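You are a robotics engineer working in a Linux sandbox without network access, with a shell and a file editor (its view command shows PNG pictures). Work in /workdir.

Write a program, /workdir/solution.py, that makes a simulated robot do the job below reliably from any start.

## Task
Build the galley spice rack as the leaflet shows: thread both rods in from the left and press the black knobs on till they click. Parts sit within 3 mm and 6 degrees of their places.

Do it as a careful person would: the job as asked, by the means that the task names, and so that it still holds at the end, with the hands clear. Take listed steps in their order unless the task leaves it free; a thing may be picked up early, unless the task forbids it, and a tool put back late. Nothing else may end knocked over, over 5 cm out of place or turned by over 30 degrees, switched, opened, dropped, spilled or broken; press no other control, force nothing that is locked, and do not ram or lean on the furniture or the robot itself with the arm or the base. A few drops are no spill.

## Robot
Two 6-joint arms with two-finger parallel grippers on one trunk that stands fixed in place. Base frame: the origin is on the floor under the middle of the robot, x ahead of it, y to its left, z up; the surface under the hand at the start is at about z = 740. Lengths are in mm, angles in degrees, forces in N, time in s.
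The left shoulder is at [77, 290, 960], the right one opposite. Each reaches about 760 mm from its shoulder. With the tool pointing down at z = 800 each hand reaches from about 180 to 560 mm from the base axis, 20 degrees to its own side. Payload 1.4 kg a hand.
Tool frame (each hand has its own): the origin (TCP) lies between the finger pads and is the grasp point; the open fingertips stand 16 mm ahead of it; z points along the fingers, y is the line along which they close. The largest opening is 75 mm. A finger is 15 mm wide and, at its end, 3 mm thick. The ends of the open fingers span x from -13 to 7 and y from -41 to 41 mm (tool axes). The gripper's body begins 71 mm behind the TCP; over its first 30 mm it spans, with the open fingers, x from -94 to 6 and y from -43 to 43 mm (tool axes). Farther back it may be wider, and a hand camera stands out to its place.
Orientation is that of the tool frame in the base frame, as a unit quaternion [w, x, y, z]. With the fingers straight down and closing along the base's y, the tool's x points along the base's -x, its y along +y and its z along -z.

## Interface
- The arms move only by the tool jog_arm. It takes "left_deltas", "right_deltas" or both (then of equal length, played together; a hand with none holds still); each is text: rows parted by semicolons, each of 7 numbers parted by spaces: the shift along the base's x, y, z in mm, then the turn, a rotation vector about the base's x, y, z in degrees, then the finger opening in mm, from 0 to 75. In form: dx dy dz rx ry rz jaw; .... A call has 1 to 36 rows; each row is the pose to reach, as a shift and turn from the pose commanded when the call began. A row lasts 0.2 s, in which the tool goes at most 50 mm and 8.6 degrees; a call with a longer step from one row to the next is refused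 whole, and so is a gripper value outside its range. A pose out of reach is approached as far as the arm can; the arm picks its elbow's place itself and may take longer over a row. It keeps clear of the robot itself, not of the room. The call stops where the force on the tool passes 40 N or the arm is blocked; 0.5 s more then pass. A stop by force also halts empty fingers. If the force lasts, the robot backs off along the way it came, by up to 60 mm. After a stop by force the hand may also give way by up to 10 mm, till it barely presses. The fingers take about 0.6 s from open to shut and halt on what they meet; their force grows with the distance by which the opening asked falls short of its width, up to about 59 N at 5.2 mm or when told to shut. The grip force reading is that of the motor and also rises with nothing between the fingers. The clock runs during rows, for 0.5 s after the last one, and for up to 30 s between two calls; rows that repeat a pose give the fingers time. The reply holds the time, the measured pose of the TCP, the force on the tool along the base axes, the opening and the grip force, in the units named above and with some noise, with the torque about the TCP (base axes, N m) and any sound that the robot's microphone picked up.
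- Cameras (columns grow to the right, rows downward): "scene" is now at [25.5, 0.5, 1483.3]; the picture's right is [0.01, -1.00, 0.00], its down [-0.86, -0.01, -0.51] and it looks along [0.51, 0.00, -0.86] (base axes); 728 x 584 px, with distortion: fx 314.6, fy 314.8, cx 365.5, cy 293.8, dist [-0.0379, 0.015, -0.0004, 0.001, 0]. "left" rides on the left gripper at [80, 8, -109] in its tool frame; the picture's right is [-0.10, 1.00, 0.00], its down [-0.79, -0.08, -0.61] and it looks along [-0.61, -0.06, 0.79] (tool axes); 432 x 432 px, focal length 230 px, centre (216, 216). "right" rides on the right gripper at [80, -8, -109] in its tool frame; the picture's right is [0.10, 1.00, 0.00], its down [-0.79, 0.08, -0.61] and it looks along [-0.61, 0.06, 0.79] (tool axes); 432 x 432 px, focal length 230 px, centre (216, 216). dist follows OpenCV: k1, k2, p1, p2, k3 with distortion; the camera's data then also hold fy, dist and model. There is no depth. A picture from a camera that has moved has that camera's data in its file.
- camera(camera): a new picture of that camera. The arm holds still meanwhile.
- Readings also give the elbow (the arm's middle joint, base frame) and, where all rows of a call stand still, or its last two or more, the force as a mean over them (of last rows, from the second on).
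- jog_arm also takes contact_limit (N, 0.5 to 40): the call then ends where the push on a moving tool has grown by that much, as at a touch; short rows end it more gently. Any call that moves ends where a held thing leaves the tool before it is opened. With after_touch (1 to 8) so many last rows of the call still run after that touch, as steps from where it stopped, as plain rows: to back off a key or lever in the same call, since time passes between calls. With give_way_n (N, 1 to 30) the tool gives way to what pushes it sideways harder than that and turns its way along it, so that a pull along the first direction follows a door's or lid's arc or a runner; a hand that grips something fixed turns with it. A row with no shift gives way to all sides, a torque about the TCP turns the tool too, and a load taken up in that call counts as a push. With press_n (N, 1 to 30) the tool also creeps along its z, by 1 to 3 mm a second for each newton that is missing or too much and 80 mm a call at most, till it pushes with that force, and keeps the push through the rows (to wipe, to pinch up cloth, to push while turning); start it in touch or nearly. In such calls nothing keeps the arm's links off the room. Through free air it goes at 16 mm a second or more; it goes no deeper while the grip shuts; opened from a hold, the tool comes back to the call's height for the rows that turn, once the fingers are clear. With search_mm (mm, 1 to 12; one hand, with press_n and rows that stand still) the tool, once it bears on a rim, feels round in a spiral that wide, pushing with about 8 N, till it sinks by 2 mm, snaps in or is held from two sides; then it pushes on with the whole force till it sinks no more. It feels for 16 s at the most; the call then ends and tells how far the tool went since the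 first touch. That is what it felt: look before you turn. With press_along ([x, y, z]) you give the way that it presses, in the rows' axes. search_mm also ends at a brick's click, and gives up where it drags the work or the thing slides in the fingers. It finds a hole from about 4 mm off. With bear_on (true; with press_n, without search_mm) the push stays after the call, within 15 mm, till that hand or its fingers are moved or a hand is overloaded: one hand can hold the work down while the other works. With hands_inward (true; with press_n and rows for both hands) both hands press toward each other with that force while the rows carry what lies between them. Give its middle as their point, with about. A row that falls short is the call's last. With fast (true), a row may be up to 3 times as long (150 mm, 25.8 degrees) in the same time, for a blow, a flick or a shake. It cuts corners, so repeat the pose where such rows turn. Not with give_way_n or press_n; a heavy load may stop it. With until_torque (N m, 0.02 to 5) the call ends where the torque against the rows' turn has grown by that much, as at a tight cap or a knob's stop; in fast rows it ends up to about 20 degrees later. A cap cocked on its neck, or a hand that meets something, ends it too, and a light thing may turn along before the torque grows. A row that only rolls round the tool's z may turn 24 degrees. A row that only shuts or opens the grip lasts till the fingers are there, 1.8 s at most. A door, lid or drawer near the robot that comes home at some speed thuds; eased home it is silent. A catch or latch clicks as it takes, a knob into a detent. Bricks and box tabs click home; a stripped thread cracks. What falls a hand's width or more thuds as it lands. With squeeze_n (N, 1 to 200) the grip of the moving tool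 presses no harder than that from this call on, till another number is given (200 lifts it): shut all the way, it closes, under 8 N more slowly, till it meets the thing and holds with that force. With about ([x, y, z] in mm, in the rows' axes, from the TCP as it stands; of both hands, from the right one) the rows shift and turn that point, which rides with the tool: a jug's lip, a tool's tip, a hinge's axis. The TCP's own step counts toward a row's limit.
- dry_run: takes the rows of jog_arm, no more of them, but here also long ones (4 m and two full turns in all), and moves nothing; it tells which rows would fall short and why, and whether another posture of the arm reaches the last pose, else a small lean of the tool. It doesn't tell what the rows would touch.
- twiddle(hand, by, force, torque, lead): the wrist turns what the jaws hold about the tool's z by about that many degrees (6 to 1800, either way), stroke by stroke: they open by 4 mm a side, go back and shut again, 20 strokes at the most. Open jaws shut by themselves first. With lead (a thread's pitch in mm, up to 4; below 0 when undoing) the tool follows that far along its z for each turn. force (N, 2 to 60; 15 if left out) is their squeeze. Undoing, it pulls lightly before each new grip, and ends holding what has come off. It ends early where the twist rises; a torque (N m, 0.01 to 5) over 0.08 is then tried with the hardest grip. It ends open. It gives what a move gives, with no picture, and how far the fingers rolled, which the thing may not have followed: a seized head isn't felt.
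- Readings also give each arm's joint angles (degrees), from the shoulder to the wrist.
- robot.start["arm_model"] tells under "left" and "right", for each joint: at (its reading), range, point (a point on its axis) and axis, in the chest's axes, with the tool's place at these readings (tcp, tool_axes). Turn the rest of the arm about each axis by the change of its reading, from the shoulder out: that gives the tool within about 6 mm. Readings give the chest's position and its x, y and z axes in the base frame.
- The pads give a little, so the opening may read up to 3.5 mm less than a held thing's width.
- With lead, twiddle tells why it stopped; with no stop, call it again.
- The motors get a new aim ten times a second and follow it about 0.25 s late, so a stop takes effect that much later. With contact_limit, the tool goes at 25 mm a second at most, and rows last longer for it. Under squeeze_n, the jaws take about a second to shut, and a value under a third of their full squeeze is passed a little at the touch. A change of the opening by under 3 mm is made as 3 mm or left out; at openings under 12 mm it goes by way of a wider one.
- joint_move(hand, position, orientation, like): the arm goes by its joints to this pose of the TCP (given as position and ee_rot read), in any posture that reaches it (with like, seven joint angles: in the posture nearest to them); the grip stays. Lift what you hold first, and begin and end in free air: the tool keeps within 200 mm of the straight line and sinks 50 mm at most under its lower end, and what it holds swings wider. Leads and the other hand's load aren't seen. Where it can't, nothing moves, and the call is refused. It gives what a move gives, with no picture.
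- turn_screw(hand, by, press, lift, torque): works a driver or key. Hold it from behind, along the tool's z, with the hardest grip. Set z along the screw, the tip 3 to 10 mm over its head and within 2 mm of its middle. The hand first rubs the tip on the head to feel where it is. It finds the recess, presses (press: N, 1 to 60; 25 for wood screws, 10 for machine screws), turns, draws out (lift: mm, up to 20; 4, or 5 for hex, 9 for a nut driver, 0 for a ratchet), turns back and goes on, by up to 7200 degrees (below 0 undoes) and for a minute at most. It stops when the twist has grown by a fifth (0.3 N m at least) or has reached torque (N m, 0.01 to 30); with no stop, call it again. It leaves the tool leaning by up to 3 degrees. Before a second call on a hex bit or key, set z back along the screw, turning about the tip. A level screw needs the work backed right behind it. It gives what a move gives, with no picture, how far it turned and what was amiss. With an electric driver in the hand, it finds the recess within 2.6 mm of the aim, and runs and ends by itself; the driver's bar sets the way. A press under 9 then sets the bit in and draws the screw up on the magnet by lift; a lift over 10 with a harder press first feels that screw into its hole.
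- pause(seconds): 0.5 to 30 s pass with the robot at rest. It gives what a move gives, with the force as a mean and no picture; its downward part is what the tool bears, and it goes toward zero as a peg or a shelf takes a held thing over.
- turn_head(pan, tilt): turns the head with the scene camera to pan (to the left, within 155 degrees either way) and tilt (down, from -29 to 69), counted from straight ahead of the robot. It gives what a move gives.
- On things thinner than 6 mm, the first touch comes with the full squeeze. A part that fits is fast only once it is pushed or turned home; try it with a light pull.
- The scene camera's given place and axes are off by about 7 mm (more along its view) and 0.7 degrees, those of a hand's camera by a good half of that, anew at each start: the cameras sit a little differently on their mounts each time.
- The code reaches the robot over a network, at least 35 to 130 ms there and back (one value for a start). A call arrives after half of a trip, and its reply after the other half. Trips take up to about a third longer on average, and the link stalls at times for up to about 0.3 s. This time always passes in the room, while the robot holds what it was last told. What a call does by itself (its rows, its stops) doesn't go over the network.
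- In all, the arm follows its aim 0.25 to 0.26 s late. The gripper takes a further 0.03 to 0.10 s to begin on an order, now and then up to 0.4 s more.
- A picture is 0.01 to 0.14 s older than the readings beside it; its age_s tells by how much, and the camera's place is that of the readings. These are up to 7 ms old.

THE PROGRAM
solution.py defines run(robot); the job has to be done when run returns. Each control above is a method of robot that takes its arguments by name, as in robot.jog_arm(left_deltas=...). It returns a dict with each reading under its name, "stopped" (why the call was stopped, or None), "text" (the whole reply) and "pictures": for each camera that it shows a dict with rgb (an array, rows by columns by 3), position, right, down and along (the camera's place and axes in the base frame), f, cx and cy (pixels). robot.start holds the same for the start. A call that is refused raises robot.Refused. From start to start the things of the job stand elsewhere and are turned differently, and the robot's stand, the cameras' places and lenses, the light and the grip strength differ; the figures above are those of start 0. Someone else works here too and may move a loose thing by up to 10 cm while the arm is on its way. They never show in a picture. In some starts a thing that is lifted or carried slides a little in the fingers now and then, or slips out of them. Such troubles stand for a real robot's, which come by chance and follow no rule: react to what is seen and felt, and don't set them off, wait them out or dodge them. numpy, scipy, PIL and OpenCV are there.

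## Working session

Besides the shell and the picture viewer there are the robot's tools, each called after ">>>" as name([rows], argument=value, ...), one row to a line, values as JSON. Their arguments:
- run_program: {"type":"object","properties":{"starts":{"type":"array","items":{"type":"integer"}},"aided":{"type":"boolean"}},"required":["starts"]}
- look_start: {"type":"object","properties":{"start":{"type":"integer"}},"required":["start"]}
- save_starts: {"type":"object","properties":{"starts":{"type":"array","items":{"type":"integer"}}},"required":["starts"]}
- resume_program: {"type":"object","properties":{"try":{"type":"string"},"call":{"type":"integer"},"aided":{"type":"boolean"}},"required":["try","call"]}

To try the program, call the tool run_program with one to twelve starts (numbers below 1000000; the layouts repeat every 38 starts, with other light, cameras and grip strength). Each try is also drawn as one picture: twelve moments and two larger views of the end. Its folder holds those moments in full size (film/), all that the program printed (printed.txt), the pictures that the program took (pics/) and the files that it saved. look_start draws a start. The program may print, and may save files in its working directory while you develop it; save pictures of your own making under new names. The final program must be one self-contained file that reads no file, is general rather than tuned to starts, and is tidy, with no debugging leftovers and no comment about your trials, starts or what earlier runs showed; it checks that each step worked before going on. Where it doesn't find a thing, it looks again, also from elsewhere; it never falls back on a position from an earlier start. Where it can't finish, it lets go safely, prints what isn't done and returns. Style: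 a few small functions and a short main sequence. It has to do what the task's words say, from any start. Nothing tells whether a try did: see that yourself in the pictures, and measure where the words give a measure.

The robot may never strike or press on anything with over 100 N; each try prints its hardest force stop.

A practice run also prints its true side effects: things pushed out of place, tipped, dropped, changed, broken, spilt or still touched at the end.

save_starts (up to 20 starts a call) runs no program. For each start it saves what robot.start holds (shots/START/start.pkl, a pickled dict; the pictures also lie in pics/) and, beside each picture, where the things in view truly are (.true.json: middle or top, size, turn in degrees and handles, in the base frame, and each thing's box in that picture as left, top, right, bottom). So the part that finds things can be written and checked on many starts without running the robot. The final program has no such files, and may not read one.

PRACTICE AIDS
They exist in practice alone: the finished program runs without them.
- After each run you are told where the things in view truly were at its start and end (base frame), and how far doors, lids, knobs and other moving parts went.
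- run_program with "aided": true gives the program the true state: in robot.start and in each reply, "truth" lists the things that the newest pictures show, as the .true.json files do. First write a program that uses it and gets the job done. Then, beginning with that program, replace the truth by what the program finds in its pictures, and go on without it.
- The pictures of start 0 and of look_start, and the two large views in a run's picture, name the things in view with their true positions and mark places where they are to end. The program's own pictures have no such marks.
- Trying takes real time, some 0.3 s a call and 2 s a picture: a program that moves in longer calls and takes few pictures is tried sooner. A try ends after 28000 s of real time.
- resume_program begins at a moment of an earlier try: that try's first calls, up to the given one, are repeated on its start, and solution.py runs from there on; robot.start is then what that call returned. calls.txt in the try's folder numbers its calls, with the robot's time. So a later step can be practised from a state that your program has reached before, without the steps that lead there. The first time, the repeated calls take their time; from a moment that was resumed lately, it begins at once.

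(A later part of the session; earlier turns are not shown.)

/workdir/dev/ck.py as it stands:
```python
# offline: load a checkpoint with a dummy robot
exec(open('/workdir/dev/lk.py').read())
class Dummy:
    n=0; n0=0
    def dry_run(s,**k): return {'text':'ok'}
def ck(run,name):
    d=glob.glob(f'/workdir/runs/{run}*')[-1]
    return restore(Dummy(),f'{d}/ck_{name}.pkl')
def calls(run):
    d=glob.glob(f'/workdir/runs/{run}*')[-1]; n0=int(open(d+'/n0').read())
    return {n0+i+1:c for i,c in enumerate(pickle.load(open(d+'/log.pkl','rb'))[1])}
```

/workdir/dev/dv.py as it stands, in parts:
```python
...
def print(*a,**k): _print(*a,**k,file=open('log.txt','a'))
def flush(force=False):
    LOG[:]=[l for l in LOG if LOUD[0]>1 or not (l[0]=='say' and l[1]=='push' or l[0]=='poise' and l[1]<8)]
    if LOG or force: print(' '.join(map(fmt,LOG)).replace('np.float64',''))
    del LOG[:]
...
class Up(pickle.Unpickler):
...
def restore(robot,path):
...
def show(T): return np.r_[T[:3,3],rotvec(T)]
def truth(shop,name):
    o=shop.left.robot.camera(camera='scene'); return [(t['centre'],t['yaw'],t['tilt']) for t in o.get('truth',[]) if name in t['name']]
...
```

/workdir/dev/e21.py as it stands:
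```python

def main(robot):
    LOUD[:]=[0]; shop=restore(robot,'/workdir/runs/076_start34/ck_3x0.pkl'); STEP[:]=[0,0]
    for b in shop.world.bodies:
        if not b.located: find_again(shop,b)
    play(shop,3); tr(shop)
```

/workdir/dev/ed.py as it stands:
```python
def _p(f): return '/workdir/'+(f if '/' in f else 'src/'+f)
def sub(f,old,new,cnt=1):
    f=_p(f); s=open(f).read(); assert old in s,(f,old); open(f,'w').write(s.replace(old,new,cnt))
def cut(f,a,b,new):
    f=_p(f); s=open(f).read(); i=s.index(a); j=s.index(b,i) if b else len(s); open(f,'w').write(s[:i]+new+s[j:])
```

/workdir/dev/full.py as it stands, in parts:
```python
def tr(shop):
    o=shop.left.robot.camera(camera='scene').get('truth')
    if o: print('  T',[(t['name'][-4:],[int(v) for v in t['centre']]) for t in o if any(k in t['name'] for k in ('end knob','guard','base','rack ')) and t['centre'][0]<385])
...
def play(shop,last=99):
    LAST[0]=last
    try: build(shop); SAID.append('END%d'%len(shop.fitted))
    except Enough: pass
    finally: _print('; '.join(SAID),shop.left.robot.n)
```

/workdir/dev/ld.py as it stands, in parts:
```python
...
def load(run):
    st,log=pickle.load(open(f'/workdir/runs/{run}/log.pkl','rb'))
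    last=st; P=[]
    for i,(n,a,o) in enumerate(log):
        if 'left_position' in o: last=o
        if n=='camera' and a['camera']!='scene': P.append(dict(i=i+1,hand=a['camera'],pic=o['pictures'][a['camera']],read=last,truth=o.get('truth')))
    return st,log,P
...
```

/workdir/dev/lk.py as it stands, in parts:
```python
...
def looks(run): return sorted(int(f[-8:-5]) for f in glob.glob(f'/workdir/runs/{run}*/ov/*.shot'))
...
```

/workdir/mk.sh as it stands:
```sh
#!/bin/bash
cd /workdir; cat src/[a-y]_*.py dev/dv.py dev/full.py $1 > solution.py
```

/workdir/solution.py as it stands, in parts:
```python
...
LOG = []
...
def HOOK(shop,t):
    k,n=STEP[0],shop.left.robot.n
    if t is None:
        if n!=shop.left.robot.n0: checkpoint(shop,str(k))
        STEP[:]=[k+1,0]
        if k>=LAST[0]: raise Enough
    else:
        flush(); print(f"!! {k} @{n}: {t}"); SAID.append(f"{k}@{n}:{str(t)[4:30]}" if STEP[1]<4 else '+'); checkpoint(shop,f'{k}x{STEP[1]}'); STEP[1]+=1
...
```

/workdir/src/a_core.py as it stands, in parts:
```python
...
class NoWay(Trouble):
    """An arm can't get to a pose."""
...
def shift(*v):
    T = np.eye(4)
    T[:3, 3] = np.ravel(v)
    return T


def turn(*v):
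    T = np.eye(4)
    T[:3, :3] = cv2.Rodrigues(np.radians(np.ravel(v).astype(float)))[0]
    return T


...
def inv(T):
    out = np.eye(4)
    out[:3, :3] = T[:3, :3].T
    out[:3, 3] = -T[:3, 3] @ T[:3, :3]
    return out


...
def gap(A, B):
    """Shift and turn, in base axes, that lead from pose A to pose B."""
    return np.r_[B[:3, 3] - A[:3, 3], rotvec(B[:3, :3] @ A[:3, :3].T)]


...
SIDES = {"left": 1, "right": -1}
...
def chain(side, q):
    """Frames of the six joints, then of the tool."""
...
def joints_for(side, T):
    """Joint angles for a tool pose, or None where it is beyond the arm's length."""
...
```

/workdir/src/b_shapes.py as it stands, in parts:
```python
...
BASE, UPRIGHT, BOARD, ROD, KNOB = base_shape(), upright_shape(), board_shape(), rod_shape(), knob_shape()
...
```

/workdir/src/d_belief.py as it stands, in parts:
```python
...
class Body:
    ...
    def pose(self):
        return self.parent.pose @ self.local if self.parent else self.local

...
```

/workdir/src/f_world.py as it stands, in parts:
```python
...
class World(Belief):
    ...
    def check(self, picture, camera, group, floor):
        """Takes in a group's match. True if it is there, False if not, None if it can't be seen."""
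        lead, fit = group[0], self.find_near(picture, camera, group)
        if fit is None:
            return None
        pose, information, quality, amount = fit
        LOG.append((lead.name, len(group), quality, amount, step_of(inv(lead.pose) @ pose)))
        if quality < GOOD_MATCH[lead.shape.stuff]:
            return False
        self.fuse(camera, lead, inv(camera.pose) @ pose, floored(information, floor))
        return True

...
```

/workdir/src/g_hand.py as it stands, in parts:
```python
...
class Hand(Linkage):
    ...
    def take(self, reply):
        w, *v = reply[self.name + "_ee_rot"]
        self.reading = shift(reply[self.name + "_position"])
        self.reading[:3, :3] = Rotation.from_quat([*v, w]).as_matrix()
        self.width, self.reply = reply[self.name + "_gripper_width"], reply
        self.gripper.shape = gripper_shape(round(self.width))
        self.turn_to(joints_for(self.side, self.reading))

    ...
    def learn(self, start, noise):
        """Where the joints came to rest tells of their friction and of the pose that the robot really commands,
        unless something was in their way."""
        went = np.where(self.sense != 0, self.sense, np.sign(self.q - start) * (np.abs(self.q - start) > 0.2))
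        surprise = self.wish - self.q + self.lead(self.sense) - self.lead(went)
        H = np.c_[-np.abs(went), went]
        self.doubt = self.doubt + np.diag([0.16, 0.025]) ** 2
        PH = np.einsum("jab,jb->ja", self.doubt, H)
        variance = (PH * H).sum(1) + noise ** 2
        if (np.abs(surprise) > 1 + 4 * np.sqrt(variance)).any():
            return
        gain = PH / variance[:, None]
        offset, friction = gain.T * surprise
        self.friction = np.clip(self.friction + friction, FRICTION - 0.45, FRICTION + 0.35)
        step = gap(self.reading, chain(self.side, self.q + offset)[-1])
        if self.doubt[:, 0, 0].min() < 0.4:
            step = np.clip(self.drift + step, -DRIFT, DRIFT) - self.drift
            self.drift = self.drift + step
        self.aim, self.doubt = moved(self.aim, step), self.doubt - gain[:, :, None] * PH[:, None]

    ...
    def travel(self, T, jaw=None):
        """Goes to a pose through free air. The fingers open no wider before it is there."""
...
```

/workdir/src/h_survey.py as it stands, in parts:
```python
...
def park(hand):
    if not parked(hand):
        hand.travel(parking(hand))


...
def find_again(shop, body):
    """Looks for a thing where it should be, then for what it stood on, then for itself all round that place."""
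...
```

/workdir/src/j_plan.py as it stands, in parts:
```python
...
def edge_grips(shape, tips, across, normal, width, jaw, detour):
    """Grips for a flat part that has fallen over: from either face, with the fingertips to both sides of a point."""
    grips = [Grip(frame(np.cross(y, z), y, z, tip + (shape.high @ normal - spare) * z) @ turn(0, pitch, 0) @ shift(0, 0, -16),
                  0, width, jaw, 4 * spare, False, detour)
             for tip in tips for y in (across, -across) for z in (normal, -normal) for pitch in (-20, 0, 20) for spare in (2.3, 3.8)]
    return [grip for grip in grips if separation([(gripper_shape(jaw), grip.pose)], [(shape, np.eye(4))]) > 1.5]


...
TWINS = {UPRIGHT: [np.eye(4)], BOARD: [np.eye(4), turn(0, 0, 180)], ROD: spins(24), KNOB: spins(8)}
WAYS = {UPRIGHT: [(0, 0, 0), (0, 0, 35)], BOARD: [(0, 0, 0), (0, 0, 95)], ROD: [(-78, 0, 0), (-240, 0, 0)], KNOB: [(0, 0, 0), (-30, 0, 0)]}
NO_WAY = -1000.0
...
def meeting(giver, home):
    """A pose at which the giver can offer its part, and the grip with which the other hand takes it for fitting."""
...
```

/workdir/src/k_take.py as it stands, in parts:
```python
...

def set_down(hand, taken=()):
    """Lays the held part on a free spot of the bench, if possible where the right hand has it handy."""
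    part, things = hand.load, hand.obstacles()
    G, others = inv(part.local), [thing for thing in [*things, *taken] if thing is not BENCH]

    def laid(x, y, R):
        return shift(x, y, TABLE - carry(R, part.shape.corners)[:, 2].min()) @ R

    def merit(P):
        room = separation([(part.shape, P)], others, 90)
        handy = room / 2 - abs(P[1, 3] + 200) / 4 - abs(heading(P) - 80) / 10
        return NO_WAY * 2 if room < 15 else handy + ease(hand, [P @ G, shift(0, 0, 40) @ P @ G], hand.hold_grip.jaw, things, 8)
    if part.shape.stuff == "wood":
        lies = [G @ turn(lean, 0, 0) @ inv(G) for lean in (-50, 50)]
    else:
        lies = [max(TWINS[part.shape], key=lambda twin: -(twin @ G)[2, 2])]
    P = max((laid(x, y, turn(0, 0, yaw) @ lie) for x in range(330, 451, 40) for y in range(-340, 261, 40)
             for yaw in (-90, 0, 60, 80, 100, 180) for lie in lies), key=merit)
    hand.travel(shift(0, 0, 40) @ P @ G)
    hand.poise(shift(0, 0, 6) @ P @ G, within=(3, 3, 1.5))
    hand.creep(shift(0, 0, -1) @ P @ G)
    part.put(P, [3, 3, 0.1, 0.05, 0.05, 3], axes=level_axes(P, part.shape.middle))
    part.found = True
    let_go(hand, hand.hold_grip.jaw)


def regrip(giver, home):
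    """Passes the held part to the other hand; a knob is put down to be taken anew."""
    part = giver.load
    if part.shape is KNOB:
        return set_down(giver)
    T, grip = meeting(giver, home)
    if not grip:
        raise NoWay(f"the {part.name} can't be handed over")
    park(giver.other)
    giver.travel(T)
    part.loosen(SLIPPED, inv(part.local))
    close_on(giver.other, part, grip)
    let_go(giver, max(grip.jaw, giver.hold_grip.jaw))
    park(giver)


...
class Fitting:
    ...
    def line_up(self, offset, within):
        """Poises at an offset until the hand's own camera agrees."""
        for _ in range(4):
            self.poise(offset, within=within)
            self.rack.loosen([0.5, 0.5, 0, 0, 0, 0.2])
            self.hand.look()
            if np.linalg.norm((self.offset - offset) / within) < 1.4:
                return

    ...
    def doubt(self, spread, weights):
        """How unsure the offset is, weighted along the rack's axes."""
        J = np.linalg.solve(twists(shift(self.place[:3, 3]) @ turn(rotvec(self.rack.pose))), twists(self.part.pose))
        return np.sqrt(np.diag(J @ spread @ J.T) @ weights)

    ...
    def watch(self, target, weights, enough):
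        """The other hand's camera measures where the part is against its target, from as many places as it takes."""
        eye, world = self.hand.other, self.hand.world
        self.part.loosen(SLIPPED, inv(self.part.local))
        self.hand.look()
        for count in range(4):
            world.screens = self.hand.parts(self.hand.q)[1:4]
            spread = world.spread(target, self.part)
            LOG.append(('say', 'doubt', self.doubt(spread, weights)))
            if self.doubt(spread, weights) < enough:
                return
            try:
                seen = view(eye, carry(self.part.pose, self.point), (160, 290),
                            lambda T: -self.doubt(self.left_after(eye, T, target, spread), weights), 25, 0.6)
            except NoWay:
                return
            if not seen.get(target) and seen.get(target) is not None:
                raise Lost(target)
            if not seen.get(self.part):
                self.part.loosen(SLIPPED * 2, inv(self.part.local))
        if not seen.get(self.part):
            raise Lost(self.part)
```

```bash
cd /workdir; cat > /tmp/e.py <<'E'
exec(open('dev/ed.py').read())
sub('j_plan.py','0, width, jaw, 4 * spare, False, detour)','0, width, jaw, 4 * spare + abs(pitch) / 2, False, detour)')
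sub('j_plan.py','''WAYS = {''','''FLAT = {UPRIGHT: [turn(0, 90, 0), turn(0, -90, 0)], BOARD: [turn(90, 0, 0), turn(-90, 0, 0)]}
WAYS = {''')
sub('k_take.py','''def set_down(hand, taken=()):''','''def resting(part):
    """Ways for a held part to rest on the bench with the tool above it. There are none if a flat part is held by its faces."""
    lie = min(FLAT.get(part.shape, TWINS[part.shape]), key=lambda lie: (lie @ inv(part.local))[2, 2])
    return [lie] if (lie @ inv(part.local))[2, 2] < -0.5 else []


def set_down(hand, taken=()):''')
cut('k_take.py','''    if part.shape.stuff == "wood":
        lies =''','''    P = max((laid(''','''    lies = resting(part) or [G @ turn(lean, 0, 0) @ inv(G) for lean in (-50, 50)]
''')
cut('k_take.py','def regrip(giver, home):','''    park(giver.other)
    giver.travel(T)''','''def regrip(giver, home):
    """Passes the held part to the other hand. A knob is put down to be taken anew, as is a fallen part that can't be passed."""
    part = giver.load
    T, grip = (None, None) if part.shape is KNOB else meeting(giver, home)
    if not grip:
        if part.shape is ROD or not resting(part):
            raise NoWay(f"the {part.name} can't be handed over")
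        return set_down(giver)
''')
E
python3 /tmp/e.py; ./mk.sh dev/e21.py; sed -n '/^def resting/,/^def regrip/p' src/k_take.py | head -32
```

```text
def resting(part):
    """Ways for a held part to rest on the bench with the tool above it. There are none if a flat part is held by its faces."""
    lie = min(FLAT.get(part.shape, TWINS[part.shape]), key=lambda lie: (lie @ inv(part.local))[2, 2])
    return [lie] if (lie @ inv(part.local))[2, 2] < -0.5 else []


def set_down(hand, taken=()):
    """Lays the held part on a free spot of the bench, if possible where the right hand has it handy."""
    part, things = hand.load, hand.obstacles()
    G, others = inv(part.local), [thing for thing in [*things, *taken] if thing is not BENCH]

    def laid(x, y, R):
        return shift(x, y, TABLE - carry(R, part.shape.corners)[:, 2].min()) @ R

    def merit(P):
        room = separation([(part.shape, P)], others, 90)
        handy = room / 2 - abs(P[1, 3] + 200) / 4 - abs(heading(P) - 80) / 10
        return NO_WAY * 2 if room < 15 else handy + ease(hand, [P @ G, shift(0, 0, 40) @ P @ G], hand.hold_grip.jaw, things, 8)
    lies = resting(part) or [G @ turn(lean, 0, 0) @ inv(G) for lean in (-50, 50)]
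    P = max((laid(x, y, turn(0, 0, yaw) @ lie) for x in range(330, 451, 40) for y in range(-340, 261, 40)
             for yaw in (-90, 0, 60, 80, 100, 180) for lie in lies), key=merit)
    hand.travel(shift(0, 0, 40) @ P @ G)
    hand.poise(shift(0, 0, 6) @ P @ G, within=(3, 3, 1.5))
    hand.creep(shift(0, 0, -1) @ P @ G)
    part.put(P, [3, 3, 0.1, 0.05, 0.05, 3], axes=level_axes(P, part.shape.middle))
    part.found = True
    let_go(hand, hand.hold_grip.jaw)


def regrip(giver, home):
```

>>> resume_program(try="076_start34", call=187, aided=true)

```text
start 34: the program ran to its end; ended at 632 s after 119 calls; force stops 0; side effects: none; picture: runs/079_start34/film.png
truly, at the start (base frame, mm): spice rack base middle [359.0, -124.0, 749.0], turned -64.0 degrees; rack upright middle [466.0, 200.0, 797.0], turned -54.0 degrees; rack upright middle [497.0, 158.0, 797.0], turned -54.0 degrees; rack upright middle [527.0, 116.0, 797.0], turned -54.0 degrees; rack back board middle [621.0, 2.0, 788.0], turned -82.0 degrees; guard rail rod middle [571.0, -292.0, 761.0], turned -77.0 degrees; guard rail rod middle [618.0, -281.0, 761.0], turned -77.0 degrees; rail end knob middle [493.0, -270.0, 750.0], turned 84.0 degrees; rail end knob middle [397.0, -341.0, 750.0], turned 125.0 degrees; battery gauge middle [480.0, 340.0, 759.0], turned -90.0 degrees; switch panel middle [520.0, 535.0, 765.0], turned -90.0 degrees; charging outlet middle [565.0, 350.0, 760.0], turned -90.0 degrees; rail rest middle [594.0, -284.0, 751.0], turned -77.0 degrees; power outlet middle [565.0, 280.0, 760.0], turned -90.0 degrees; upright holder middle [491.0, 154.0, 751.0], turned -54.0 degrees; dimmer unit middle [640.0, 350.0, 762.0], turned -90.0 degrees
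truly, at the end (base frame, mm): spice rack base middle [330.0, 13.0, 749.0], turned -87.0 degrees; rack upright middle [332.0, 13.0, 792.0], turned -87.0 degrees; rack upright middle [336.0, -87.0, 792.0], turned -87.0 degrees; rack upright middle [326.0, 113.0, 792.0], turned -88.0 degrees; rack back board middle [621.0, 2.0, 788.0], turned -82.0 degrees; guard rail rod middle [571.0, -292.0, 761.0], turned -77.0 degrees; guard rail rod middle [618.0, -281.0, 761.0], turned -77.0 degrees; rail end knob middle [397.0, -341.0, 750.0], turned 125.0 degrees; upright holder middle [491.0, 154.0, 751.0], turned -54.0 degrees; battery gauge middle [480.0, 340.0, 759.0], turned -90.0 degrees; power outlet middle [565.0, 280.0, 760.0], turned -90.0 degrees; back board holder middle [621.0, 2.0, 752.0], turned -82.0 degrees; charging outlet middle [565.0, 350.0, 760.0], turned -90.0 degrees; dimmer knob middle [640.0, 280.0, 750.0], turned -90.0 degrees; rail rest middle [594.0, -284.0, 751.0], turned -77.0 degrees; dimmer unit middle [640.0, 350.0, 762.0], turned -90.0 degrees
3@231:upright is not where it wa; 3@290:upright doesn't go into it 305
```

```bash
cd /workdir; cut -c1-220 runs/079_start34/log.txt | sed -n 5,30p
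```

```text
[take upright left -89.49 0 [  12.84   -6.     -8.53   -0.   -110.     -0.  ]]
[regrip -1000.0] [take upright right -73.92 0 [  13.8    -6.    -14.    127.28    0.   -127.28]]
[poise 9 [-4.4 -4.3  2.2]]
[poise 9 [-2.7 -1.7  4.6]] [poise 9 [-5.9 -3.5 -0.8]]
!! 3 @231: the upright is not where it was
== 3x0 at call 231 t=467.6 cpu=12
[take upright right -72.53 0 [  13.8    -6.    -14.    127.28    0.   -127.28]]
[regrip -1000.0]
[doubt 0.79]
[doubt 0.51] [at [ 1.7  2.6 15.3] [ 5.5 -7.6 -0.3]] [at [-1.2 -2.6 15.1] [ 3.8 -3.5 -0. ]] [at [-1.2 -2.5 15.2] [ 3.6 -3.5  0.2]] [at [-1.5 -2.8 15.3] [ 3.6 -3.4 -0.1]] [at [-2.  -2.9 15.3] [ 3.6 -3.2 -0.3]] [at [-2.  -3
!! 3 @290: the upright doesn't go into its slot
== 3x1 at call 290 t=601.7 cpu=20
[doubt 0.7]
[doubt 0.48] [at [ 0.5 -0.9 11.5] [4.5 6.7 0.3]] [at [-0.4 -1.4  7.8] [3.7 3.6 0.5]] [at [-0.2 -1.1 -0.5] [ 0.2 -0.   0.5]]
[seated [-0.1  -0.01  0.03  0.11  0.11 -0.34]]
== 3 at call 305 t=631.5 cpu=26
  T [('base', [330, 13, 749]), ('ight', [332, 13, 792]), ('ight', [336, -87, 792]), ('ight', [326, 113, 792])]
```

```bash
cd /workdir; cat > dev/rp.py <<'E'
# rows of a resumed run: rp.py RUN hand a b
exec(open('/workdir/dev/ck.py').read())
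run,name,a,b=sys.argv[1],sys.argv[2],int(sys.argv[3]),int(sys.argv[4]); side=SIDES[name]
def rd(o):
    w,*v=o[name+'_ee_rot']; T=shift(o[name+'_position']); T[:3,:3]=Rotation.from_quat([*v,w]).as_matrix(); return T
d=glob.glob(f'/workdir/runs/{run}*')[-1]; L=set(looks(run))
for i,(n,k,o) in calls(run).items():
    if a<=i<=b:
        if n=='jog_arm' and name+'_deltas' in k: print(i,len(k[name+'_deltas'].split(';')),np.array(k[name+'_deltas'].split(';')[-1].split(),float).round(1),'q',joints_for(side,rd(o)).round(1),rd(o)[:3,3].round(1))
        if i in L:
            h=Up(open(f'{d}/ov/{i:03d}.pkl','rb')).load()
            if h.name==name: print(i,'look wish-q',(h.wish-h.q).round(1),'aim-q',(joints_for(side,h.aim)-h.q).round(1),'drift',h.drift.round(1),'doubt',np.sqrt(h.doubt[:,0,0]).round(2),'fr',h.friction.round(1),h.sense)
E
python3 dev/rp.py 079_start34 right 212 232
```

```text
216 23 [ 157.3  333.1 -180.   -12.9    5.2   88.9   52. ] q [ 36.4  51.2 -28.5  60.    1.8 -51.6] [462.5 -39.7 843.4]
217 look wish-q [-0.2 -1.7  3.3 -1.4 -0.  -0.8] aim-q [ 0.1 -1.2  2.  -2.2 -1.  -1.5] drift [0. 0. 0. 0. 0. 0.] doubt [0.25 0.25 0.25 0.25 0.25 0.25] fr [0.2 0.2 1.1 0.8 1.  0.7] [ 1.  1. -1. -1. -1. -1.]
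218 10 [ -5.1  -7.9 -61.4  -1.    3.   -0.1  52. ] q [ 36.   56.2 -26.1  53.7   2.  -52.2] [465.7 -40.5 793.1]
219 5 [ 8.2  5.  28.3  1.2 -3.4  0.1 52. ] q [ 36.1  55.9 -26.1  54.    1.8 -52.4] [465.9 -41.  795.4]
220 5 [-0.6  0.7 -0.6  0.8  0.6 -0.1 52. ] q [ 36.   56.  -26.1  53.7   1.9 -52.4] [467.  -40.7 794.6]
221 5 [-1.1  1.7  0.   0.   0.   0.2 52. ] q [ 36.   55.8 -26.3  53.6   1.9 -52.5] [468.2 -39.1 796.9]
222 look wish-q [-0.1 -2.1  3.5 -1.6 -0.2 -0.5] aim-q [-0.1 -4.1  4.3 -2.4 -0.2 -1.2] drift [0. 0. 0. 0. 0. 0.] doubt [0.41 0.41 0.41 0.41 0.41 0.41] fr [0.2 0.2 1.1 0.8 1.  0.7] [-0. -1.  1. -1. -0. -1.]
223 13 [ -3.8  -2.2 -36.1  -1.6   2.5  -0.9  52. ] q [ 36.1  57.8 -25.4  51.3   1.9 -52.4] [467.  -39.7 777.6]
224 5 [ 7.8 -0.9 20.   0.9 -3.1  0.4 52. ] q [ 36.   57.8 -25.4  51.3   1.7 -52.3] [467.4 -41.  777.3]
225 13 [ -8.2   1.  -38.3  -0.9   3.2  -0.4  52. ] q [ 36.1  59.1 -24.8  49.2   2.2 -52.3] [466.9 -38.4 763.8]
226 5 [ 8.4 -0.4 20.3  0.9 -3.1  0.4 52. ] q [ 36.   59.3 -25.1  49.4   1.7 -52.3] [468.7 -40.4 763.8]
227 5 [-3.9  5.9 -0.6  0.8  0.6  0.7 52. ] q [ 36.2  59.1 -24.8  49.1   1.7 -52.4] [467.9 -38.4 764. ]
228 5 [ 2.2 -3.5 -0.  -0.   0.  -0.5 52. ] q [ 36.   58.8 -24.5  48.4   1.6 -52.3] [470.4 -38.9 765.1]
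229 3 [ 0. -0.  0. -0.  0.  0. 52.] q [ 36.   58.8 -24.4  48.4   1.6 -52.3] [470.3 -39.  764.9]
230 18 [ 6.8  4.1 65.   0.2 -0.3 -1.2 52. ] q [ 35.8  57.1 -32.5  59.3   1.7 -52.3] [473.5 -38.4 813.5]
231 6 [-5.6  1.4 -9.5 -0.3  0.4  0.5 52. ] q [ 36.1  57.2 -32.7  59.6   1.6 -52.2] [471.6 -36.7 813.2]
```

```bash
cd /workdir; cat > /tmp/e.py <<'E'
exec(open('dev/ed.py').read())
sub('g_hand.py','''        if (np.abs(surprise) > 1 + 4 * np.sqrt(variance)).any():
            return''','''        far = np.linalg.norm(gap(self.reading, chain(self.side, self.q + surprise)[-1]) / np.repeat([8, 2.5], 3)) > 1
        if far and (np.abs(surprise) > 1 + 4 * np.sqrt(variance)).any():
            return''')
E
python3 /tmp/e.py; ls runs/076_start23/ck*; grep "^== 3 " runs/076_start23/log.txt; cat > dev/e22.py <<'E'
# drop test: lay the board on the bench, forget it, go on
def main(robot):
    LOUD[:]=[0]; shop=restore(robot,'/workdir/runs/076_start23/ck_3.pkl')
    hand=take(shop,[shop.board],shop.base.pose@shift(0,28,18),shop.hands); part=hand.load
    set_down(hand); park(hand); flush(); print('laid',show(part.pose),truth(shop,'rack back'))
    part.found=False; find_again(shop,part); flush(); print('found',show(part.pose),part.middle)
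    play(shop,4); tr(shop)
E
./mk.sh dev/e22.py
```

```text
runs/076_start23/ck_0.pkl
runs/076_start23/ck_1.pkl
runs/076_start23/ck_10.pkl
runs/076_start23/ck_2.pkl
runs/076_start23/ck_3.pkl
runs/076_start23/ck_3x0.pkl
runs/076_start23/ck_4.pkl
runs/076_start23/ck_4x0.pkl
runs/076_start23/ck_5.pkl
runs/076_start23/ck_6.pkl
runs/076_start23/ck_7.pkl
runs/076_start23/ck_8.pkl
runs/076_start23/ck_9.pkl
== 3 at call 251 t=598.8 cpu=75
```

>>> resume_program(try="076_start23", call=251, aided=true)

```text
start 23: the program ran to its end; ended at 824 s after 98 calls; force stops 0; side effects: none; picture: runs/080_start23/film.png
truly, at the start (base frame, mm): spice rack base middle [364.0, 44.0, 749.0], turned 7.0 degrees; rack upright middle [376.0, 278.0, 797.0], turned -65.0 degrees; rack upright middle [398.0, 231.0, 797.0], turned -65.0 degrees; rack upright middle [420.0, 184.0, 797.0], turned -65.0 degrees; rack back board middle [556.0, 221.0, 788.0], turned -98.0 degrees; guard rail rod middle [557.0, -102.0, 761.0], turned -79.0 degrees; guard rail rod middle [604.0, -93.0, 761.0], turned -79.0 degrees; rail end knob middle [430.0, -109.0, 750.0], turned 59.0 degrees; rail end knob middle [381.0, -232.0, 750.0], turned 74.0 degrees; upright holder middle [391.0, 228.0, 751.0], turned -65.0 degrees; back board holder middle [556.0, 221.0, 752.0], turned -98.0 degrees; battery gauge middle [480.0, 440.0, 759.0], turned -90.0 degrees; power outlet middle [565.0, 380.0, 760.0], turned -90.0 degrees
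truly, at the end (base frame, mm): spice rack base middle [316.0, -1.0, 749.0], turned -85.0 degrees; rack upright middle [318.0, -1.0, 793.0], turned -85.0 degrees; rack upright middle [327.0, -100.0, 792.0], turned -85.0 degrees; rack upright middle [308.0, 99.0, 792.0], turned -85.0 degrees; rack back board middle [345.0, 2.0, 801.0], turned 95.0 degrees; guard rail rod middle [557.0, -102.0, 761.0], turned -79.0 degrees; guard rail rod middle [604.0, -93.0, 761.0], turned -79.0 degrees; rail end knob middle [430.0, -109.0, 750.0], turned 59.0 degrees; rail end knob middle [380.0, -230.0, 750.0], turned 73.0 degrees; upright holder middle [390.0, 227.0, 751.0], turned -65.0 degrees; back board holder middle [557.0, 221.0, 752.0], turned -96.0 degrees; rail rest middle [580.0, -95.0, 751.0], turned -79.0 degrees
 348
```

```bash
cd /workdir; cut -c1-220 runs/080_start23/log.txt | head -30
```

```text
[take back board left 27.43 1 [ 40.   0.  64.   0. 165.   0.]]
laid [ 441.96 -284.04  752.71  -42.97  -24.65   43.65] [([422.0, -277.0, 743.0], 44.0, 90)]
    search back board[((0.8), (0.86), 150), ((0.8), (0.86), 122), ((0.8), (0.86), 122), ((0.8), (0.86), 122)]
found [ 460.53 -305.96  744.34   41.79 -102.29 -100.49] [ 430.81 -275.59  743.56]
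== 0 at call 286 t=695.0 cpu=11
== 1 at call 286 t=695.0 cpu=11
== 2 at call 286 t=695.0 cpu=11
== 3 at call 286 t=695.0 cpu=11
[take back board right -72.73 0 [111.5   14.8   28.    69.28 -69.28  69.28]]
[regrip -1000.0]
[doubt 0.65] [at [-1.3 -0.5 81.3] [-0.1  0.1  0.2]] [at [-3.2 -0.6 88.3] [-0.2  0.1  0.3]] [at [ 0.9 -0.3 73.3] [-0.  -0.2  0.1]] [at [ 1.2  0.4 52.3] [-0.  -0.2  0.2]] [at [ 2.2  0.1 45.3] [-0.  -0.5  0. ]] [at [ 1.8  0
[seated [ 0.   -0.03 -0.06 -0.03 -0.02  0.15]]
== 4 at call 348 t=822.9 cpu=17
  T [('base', [316, -1, 749]), ('ight', [318, -1, 793]), ('ight', [327, -100, 792]), ('ight', [308, 99, 792]), ('oard', [345, 2, 801]), ('knob', [380, -230, 750])]
```

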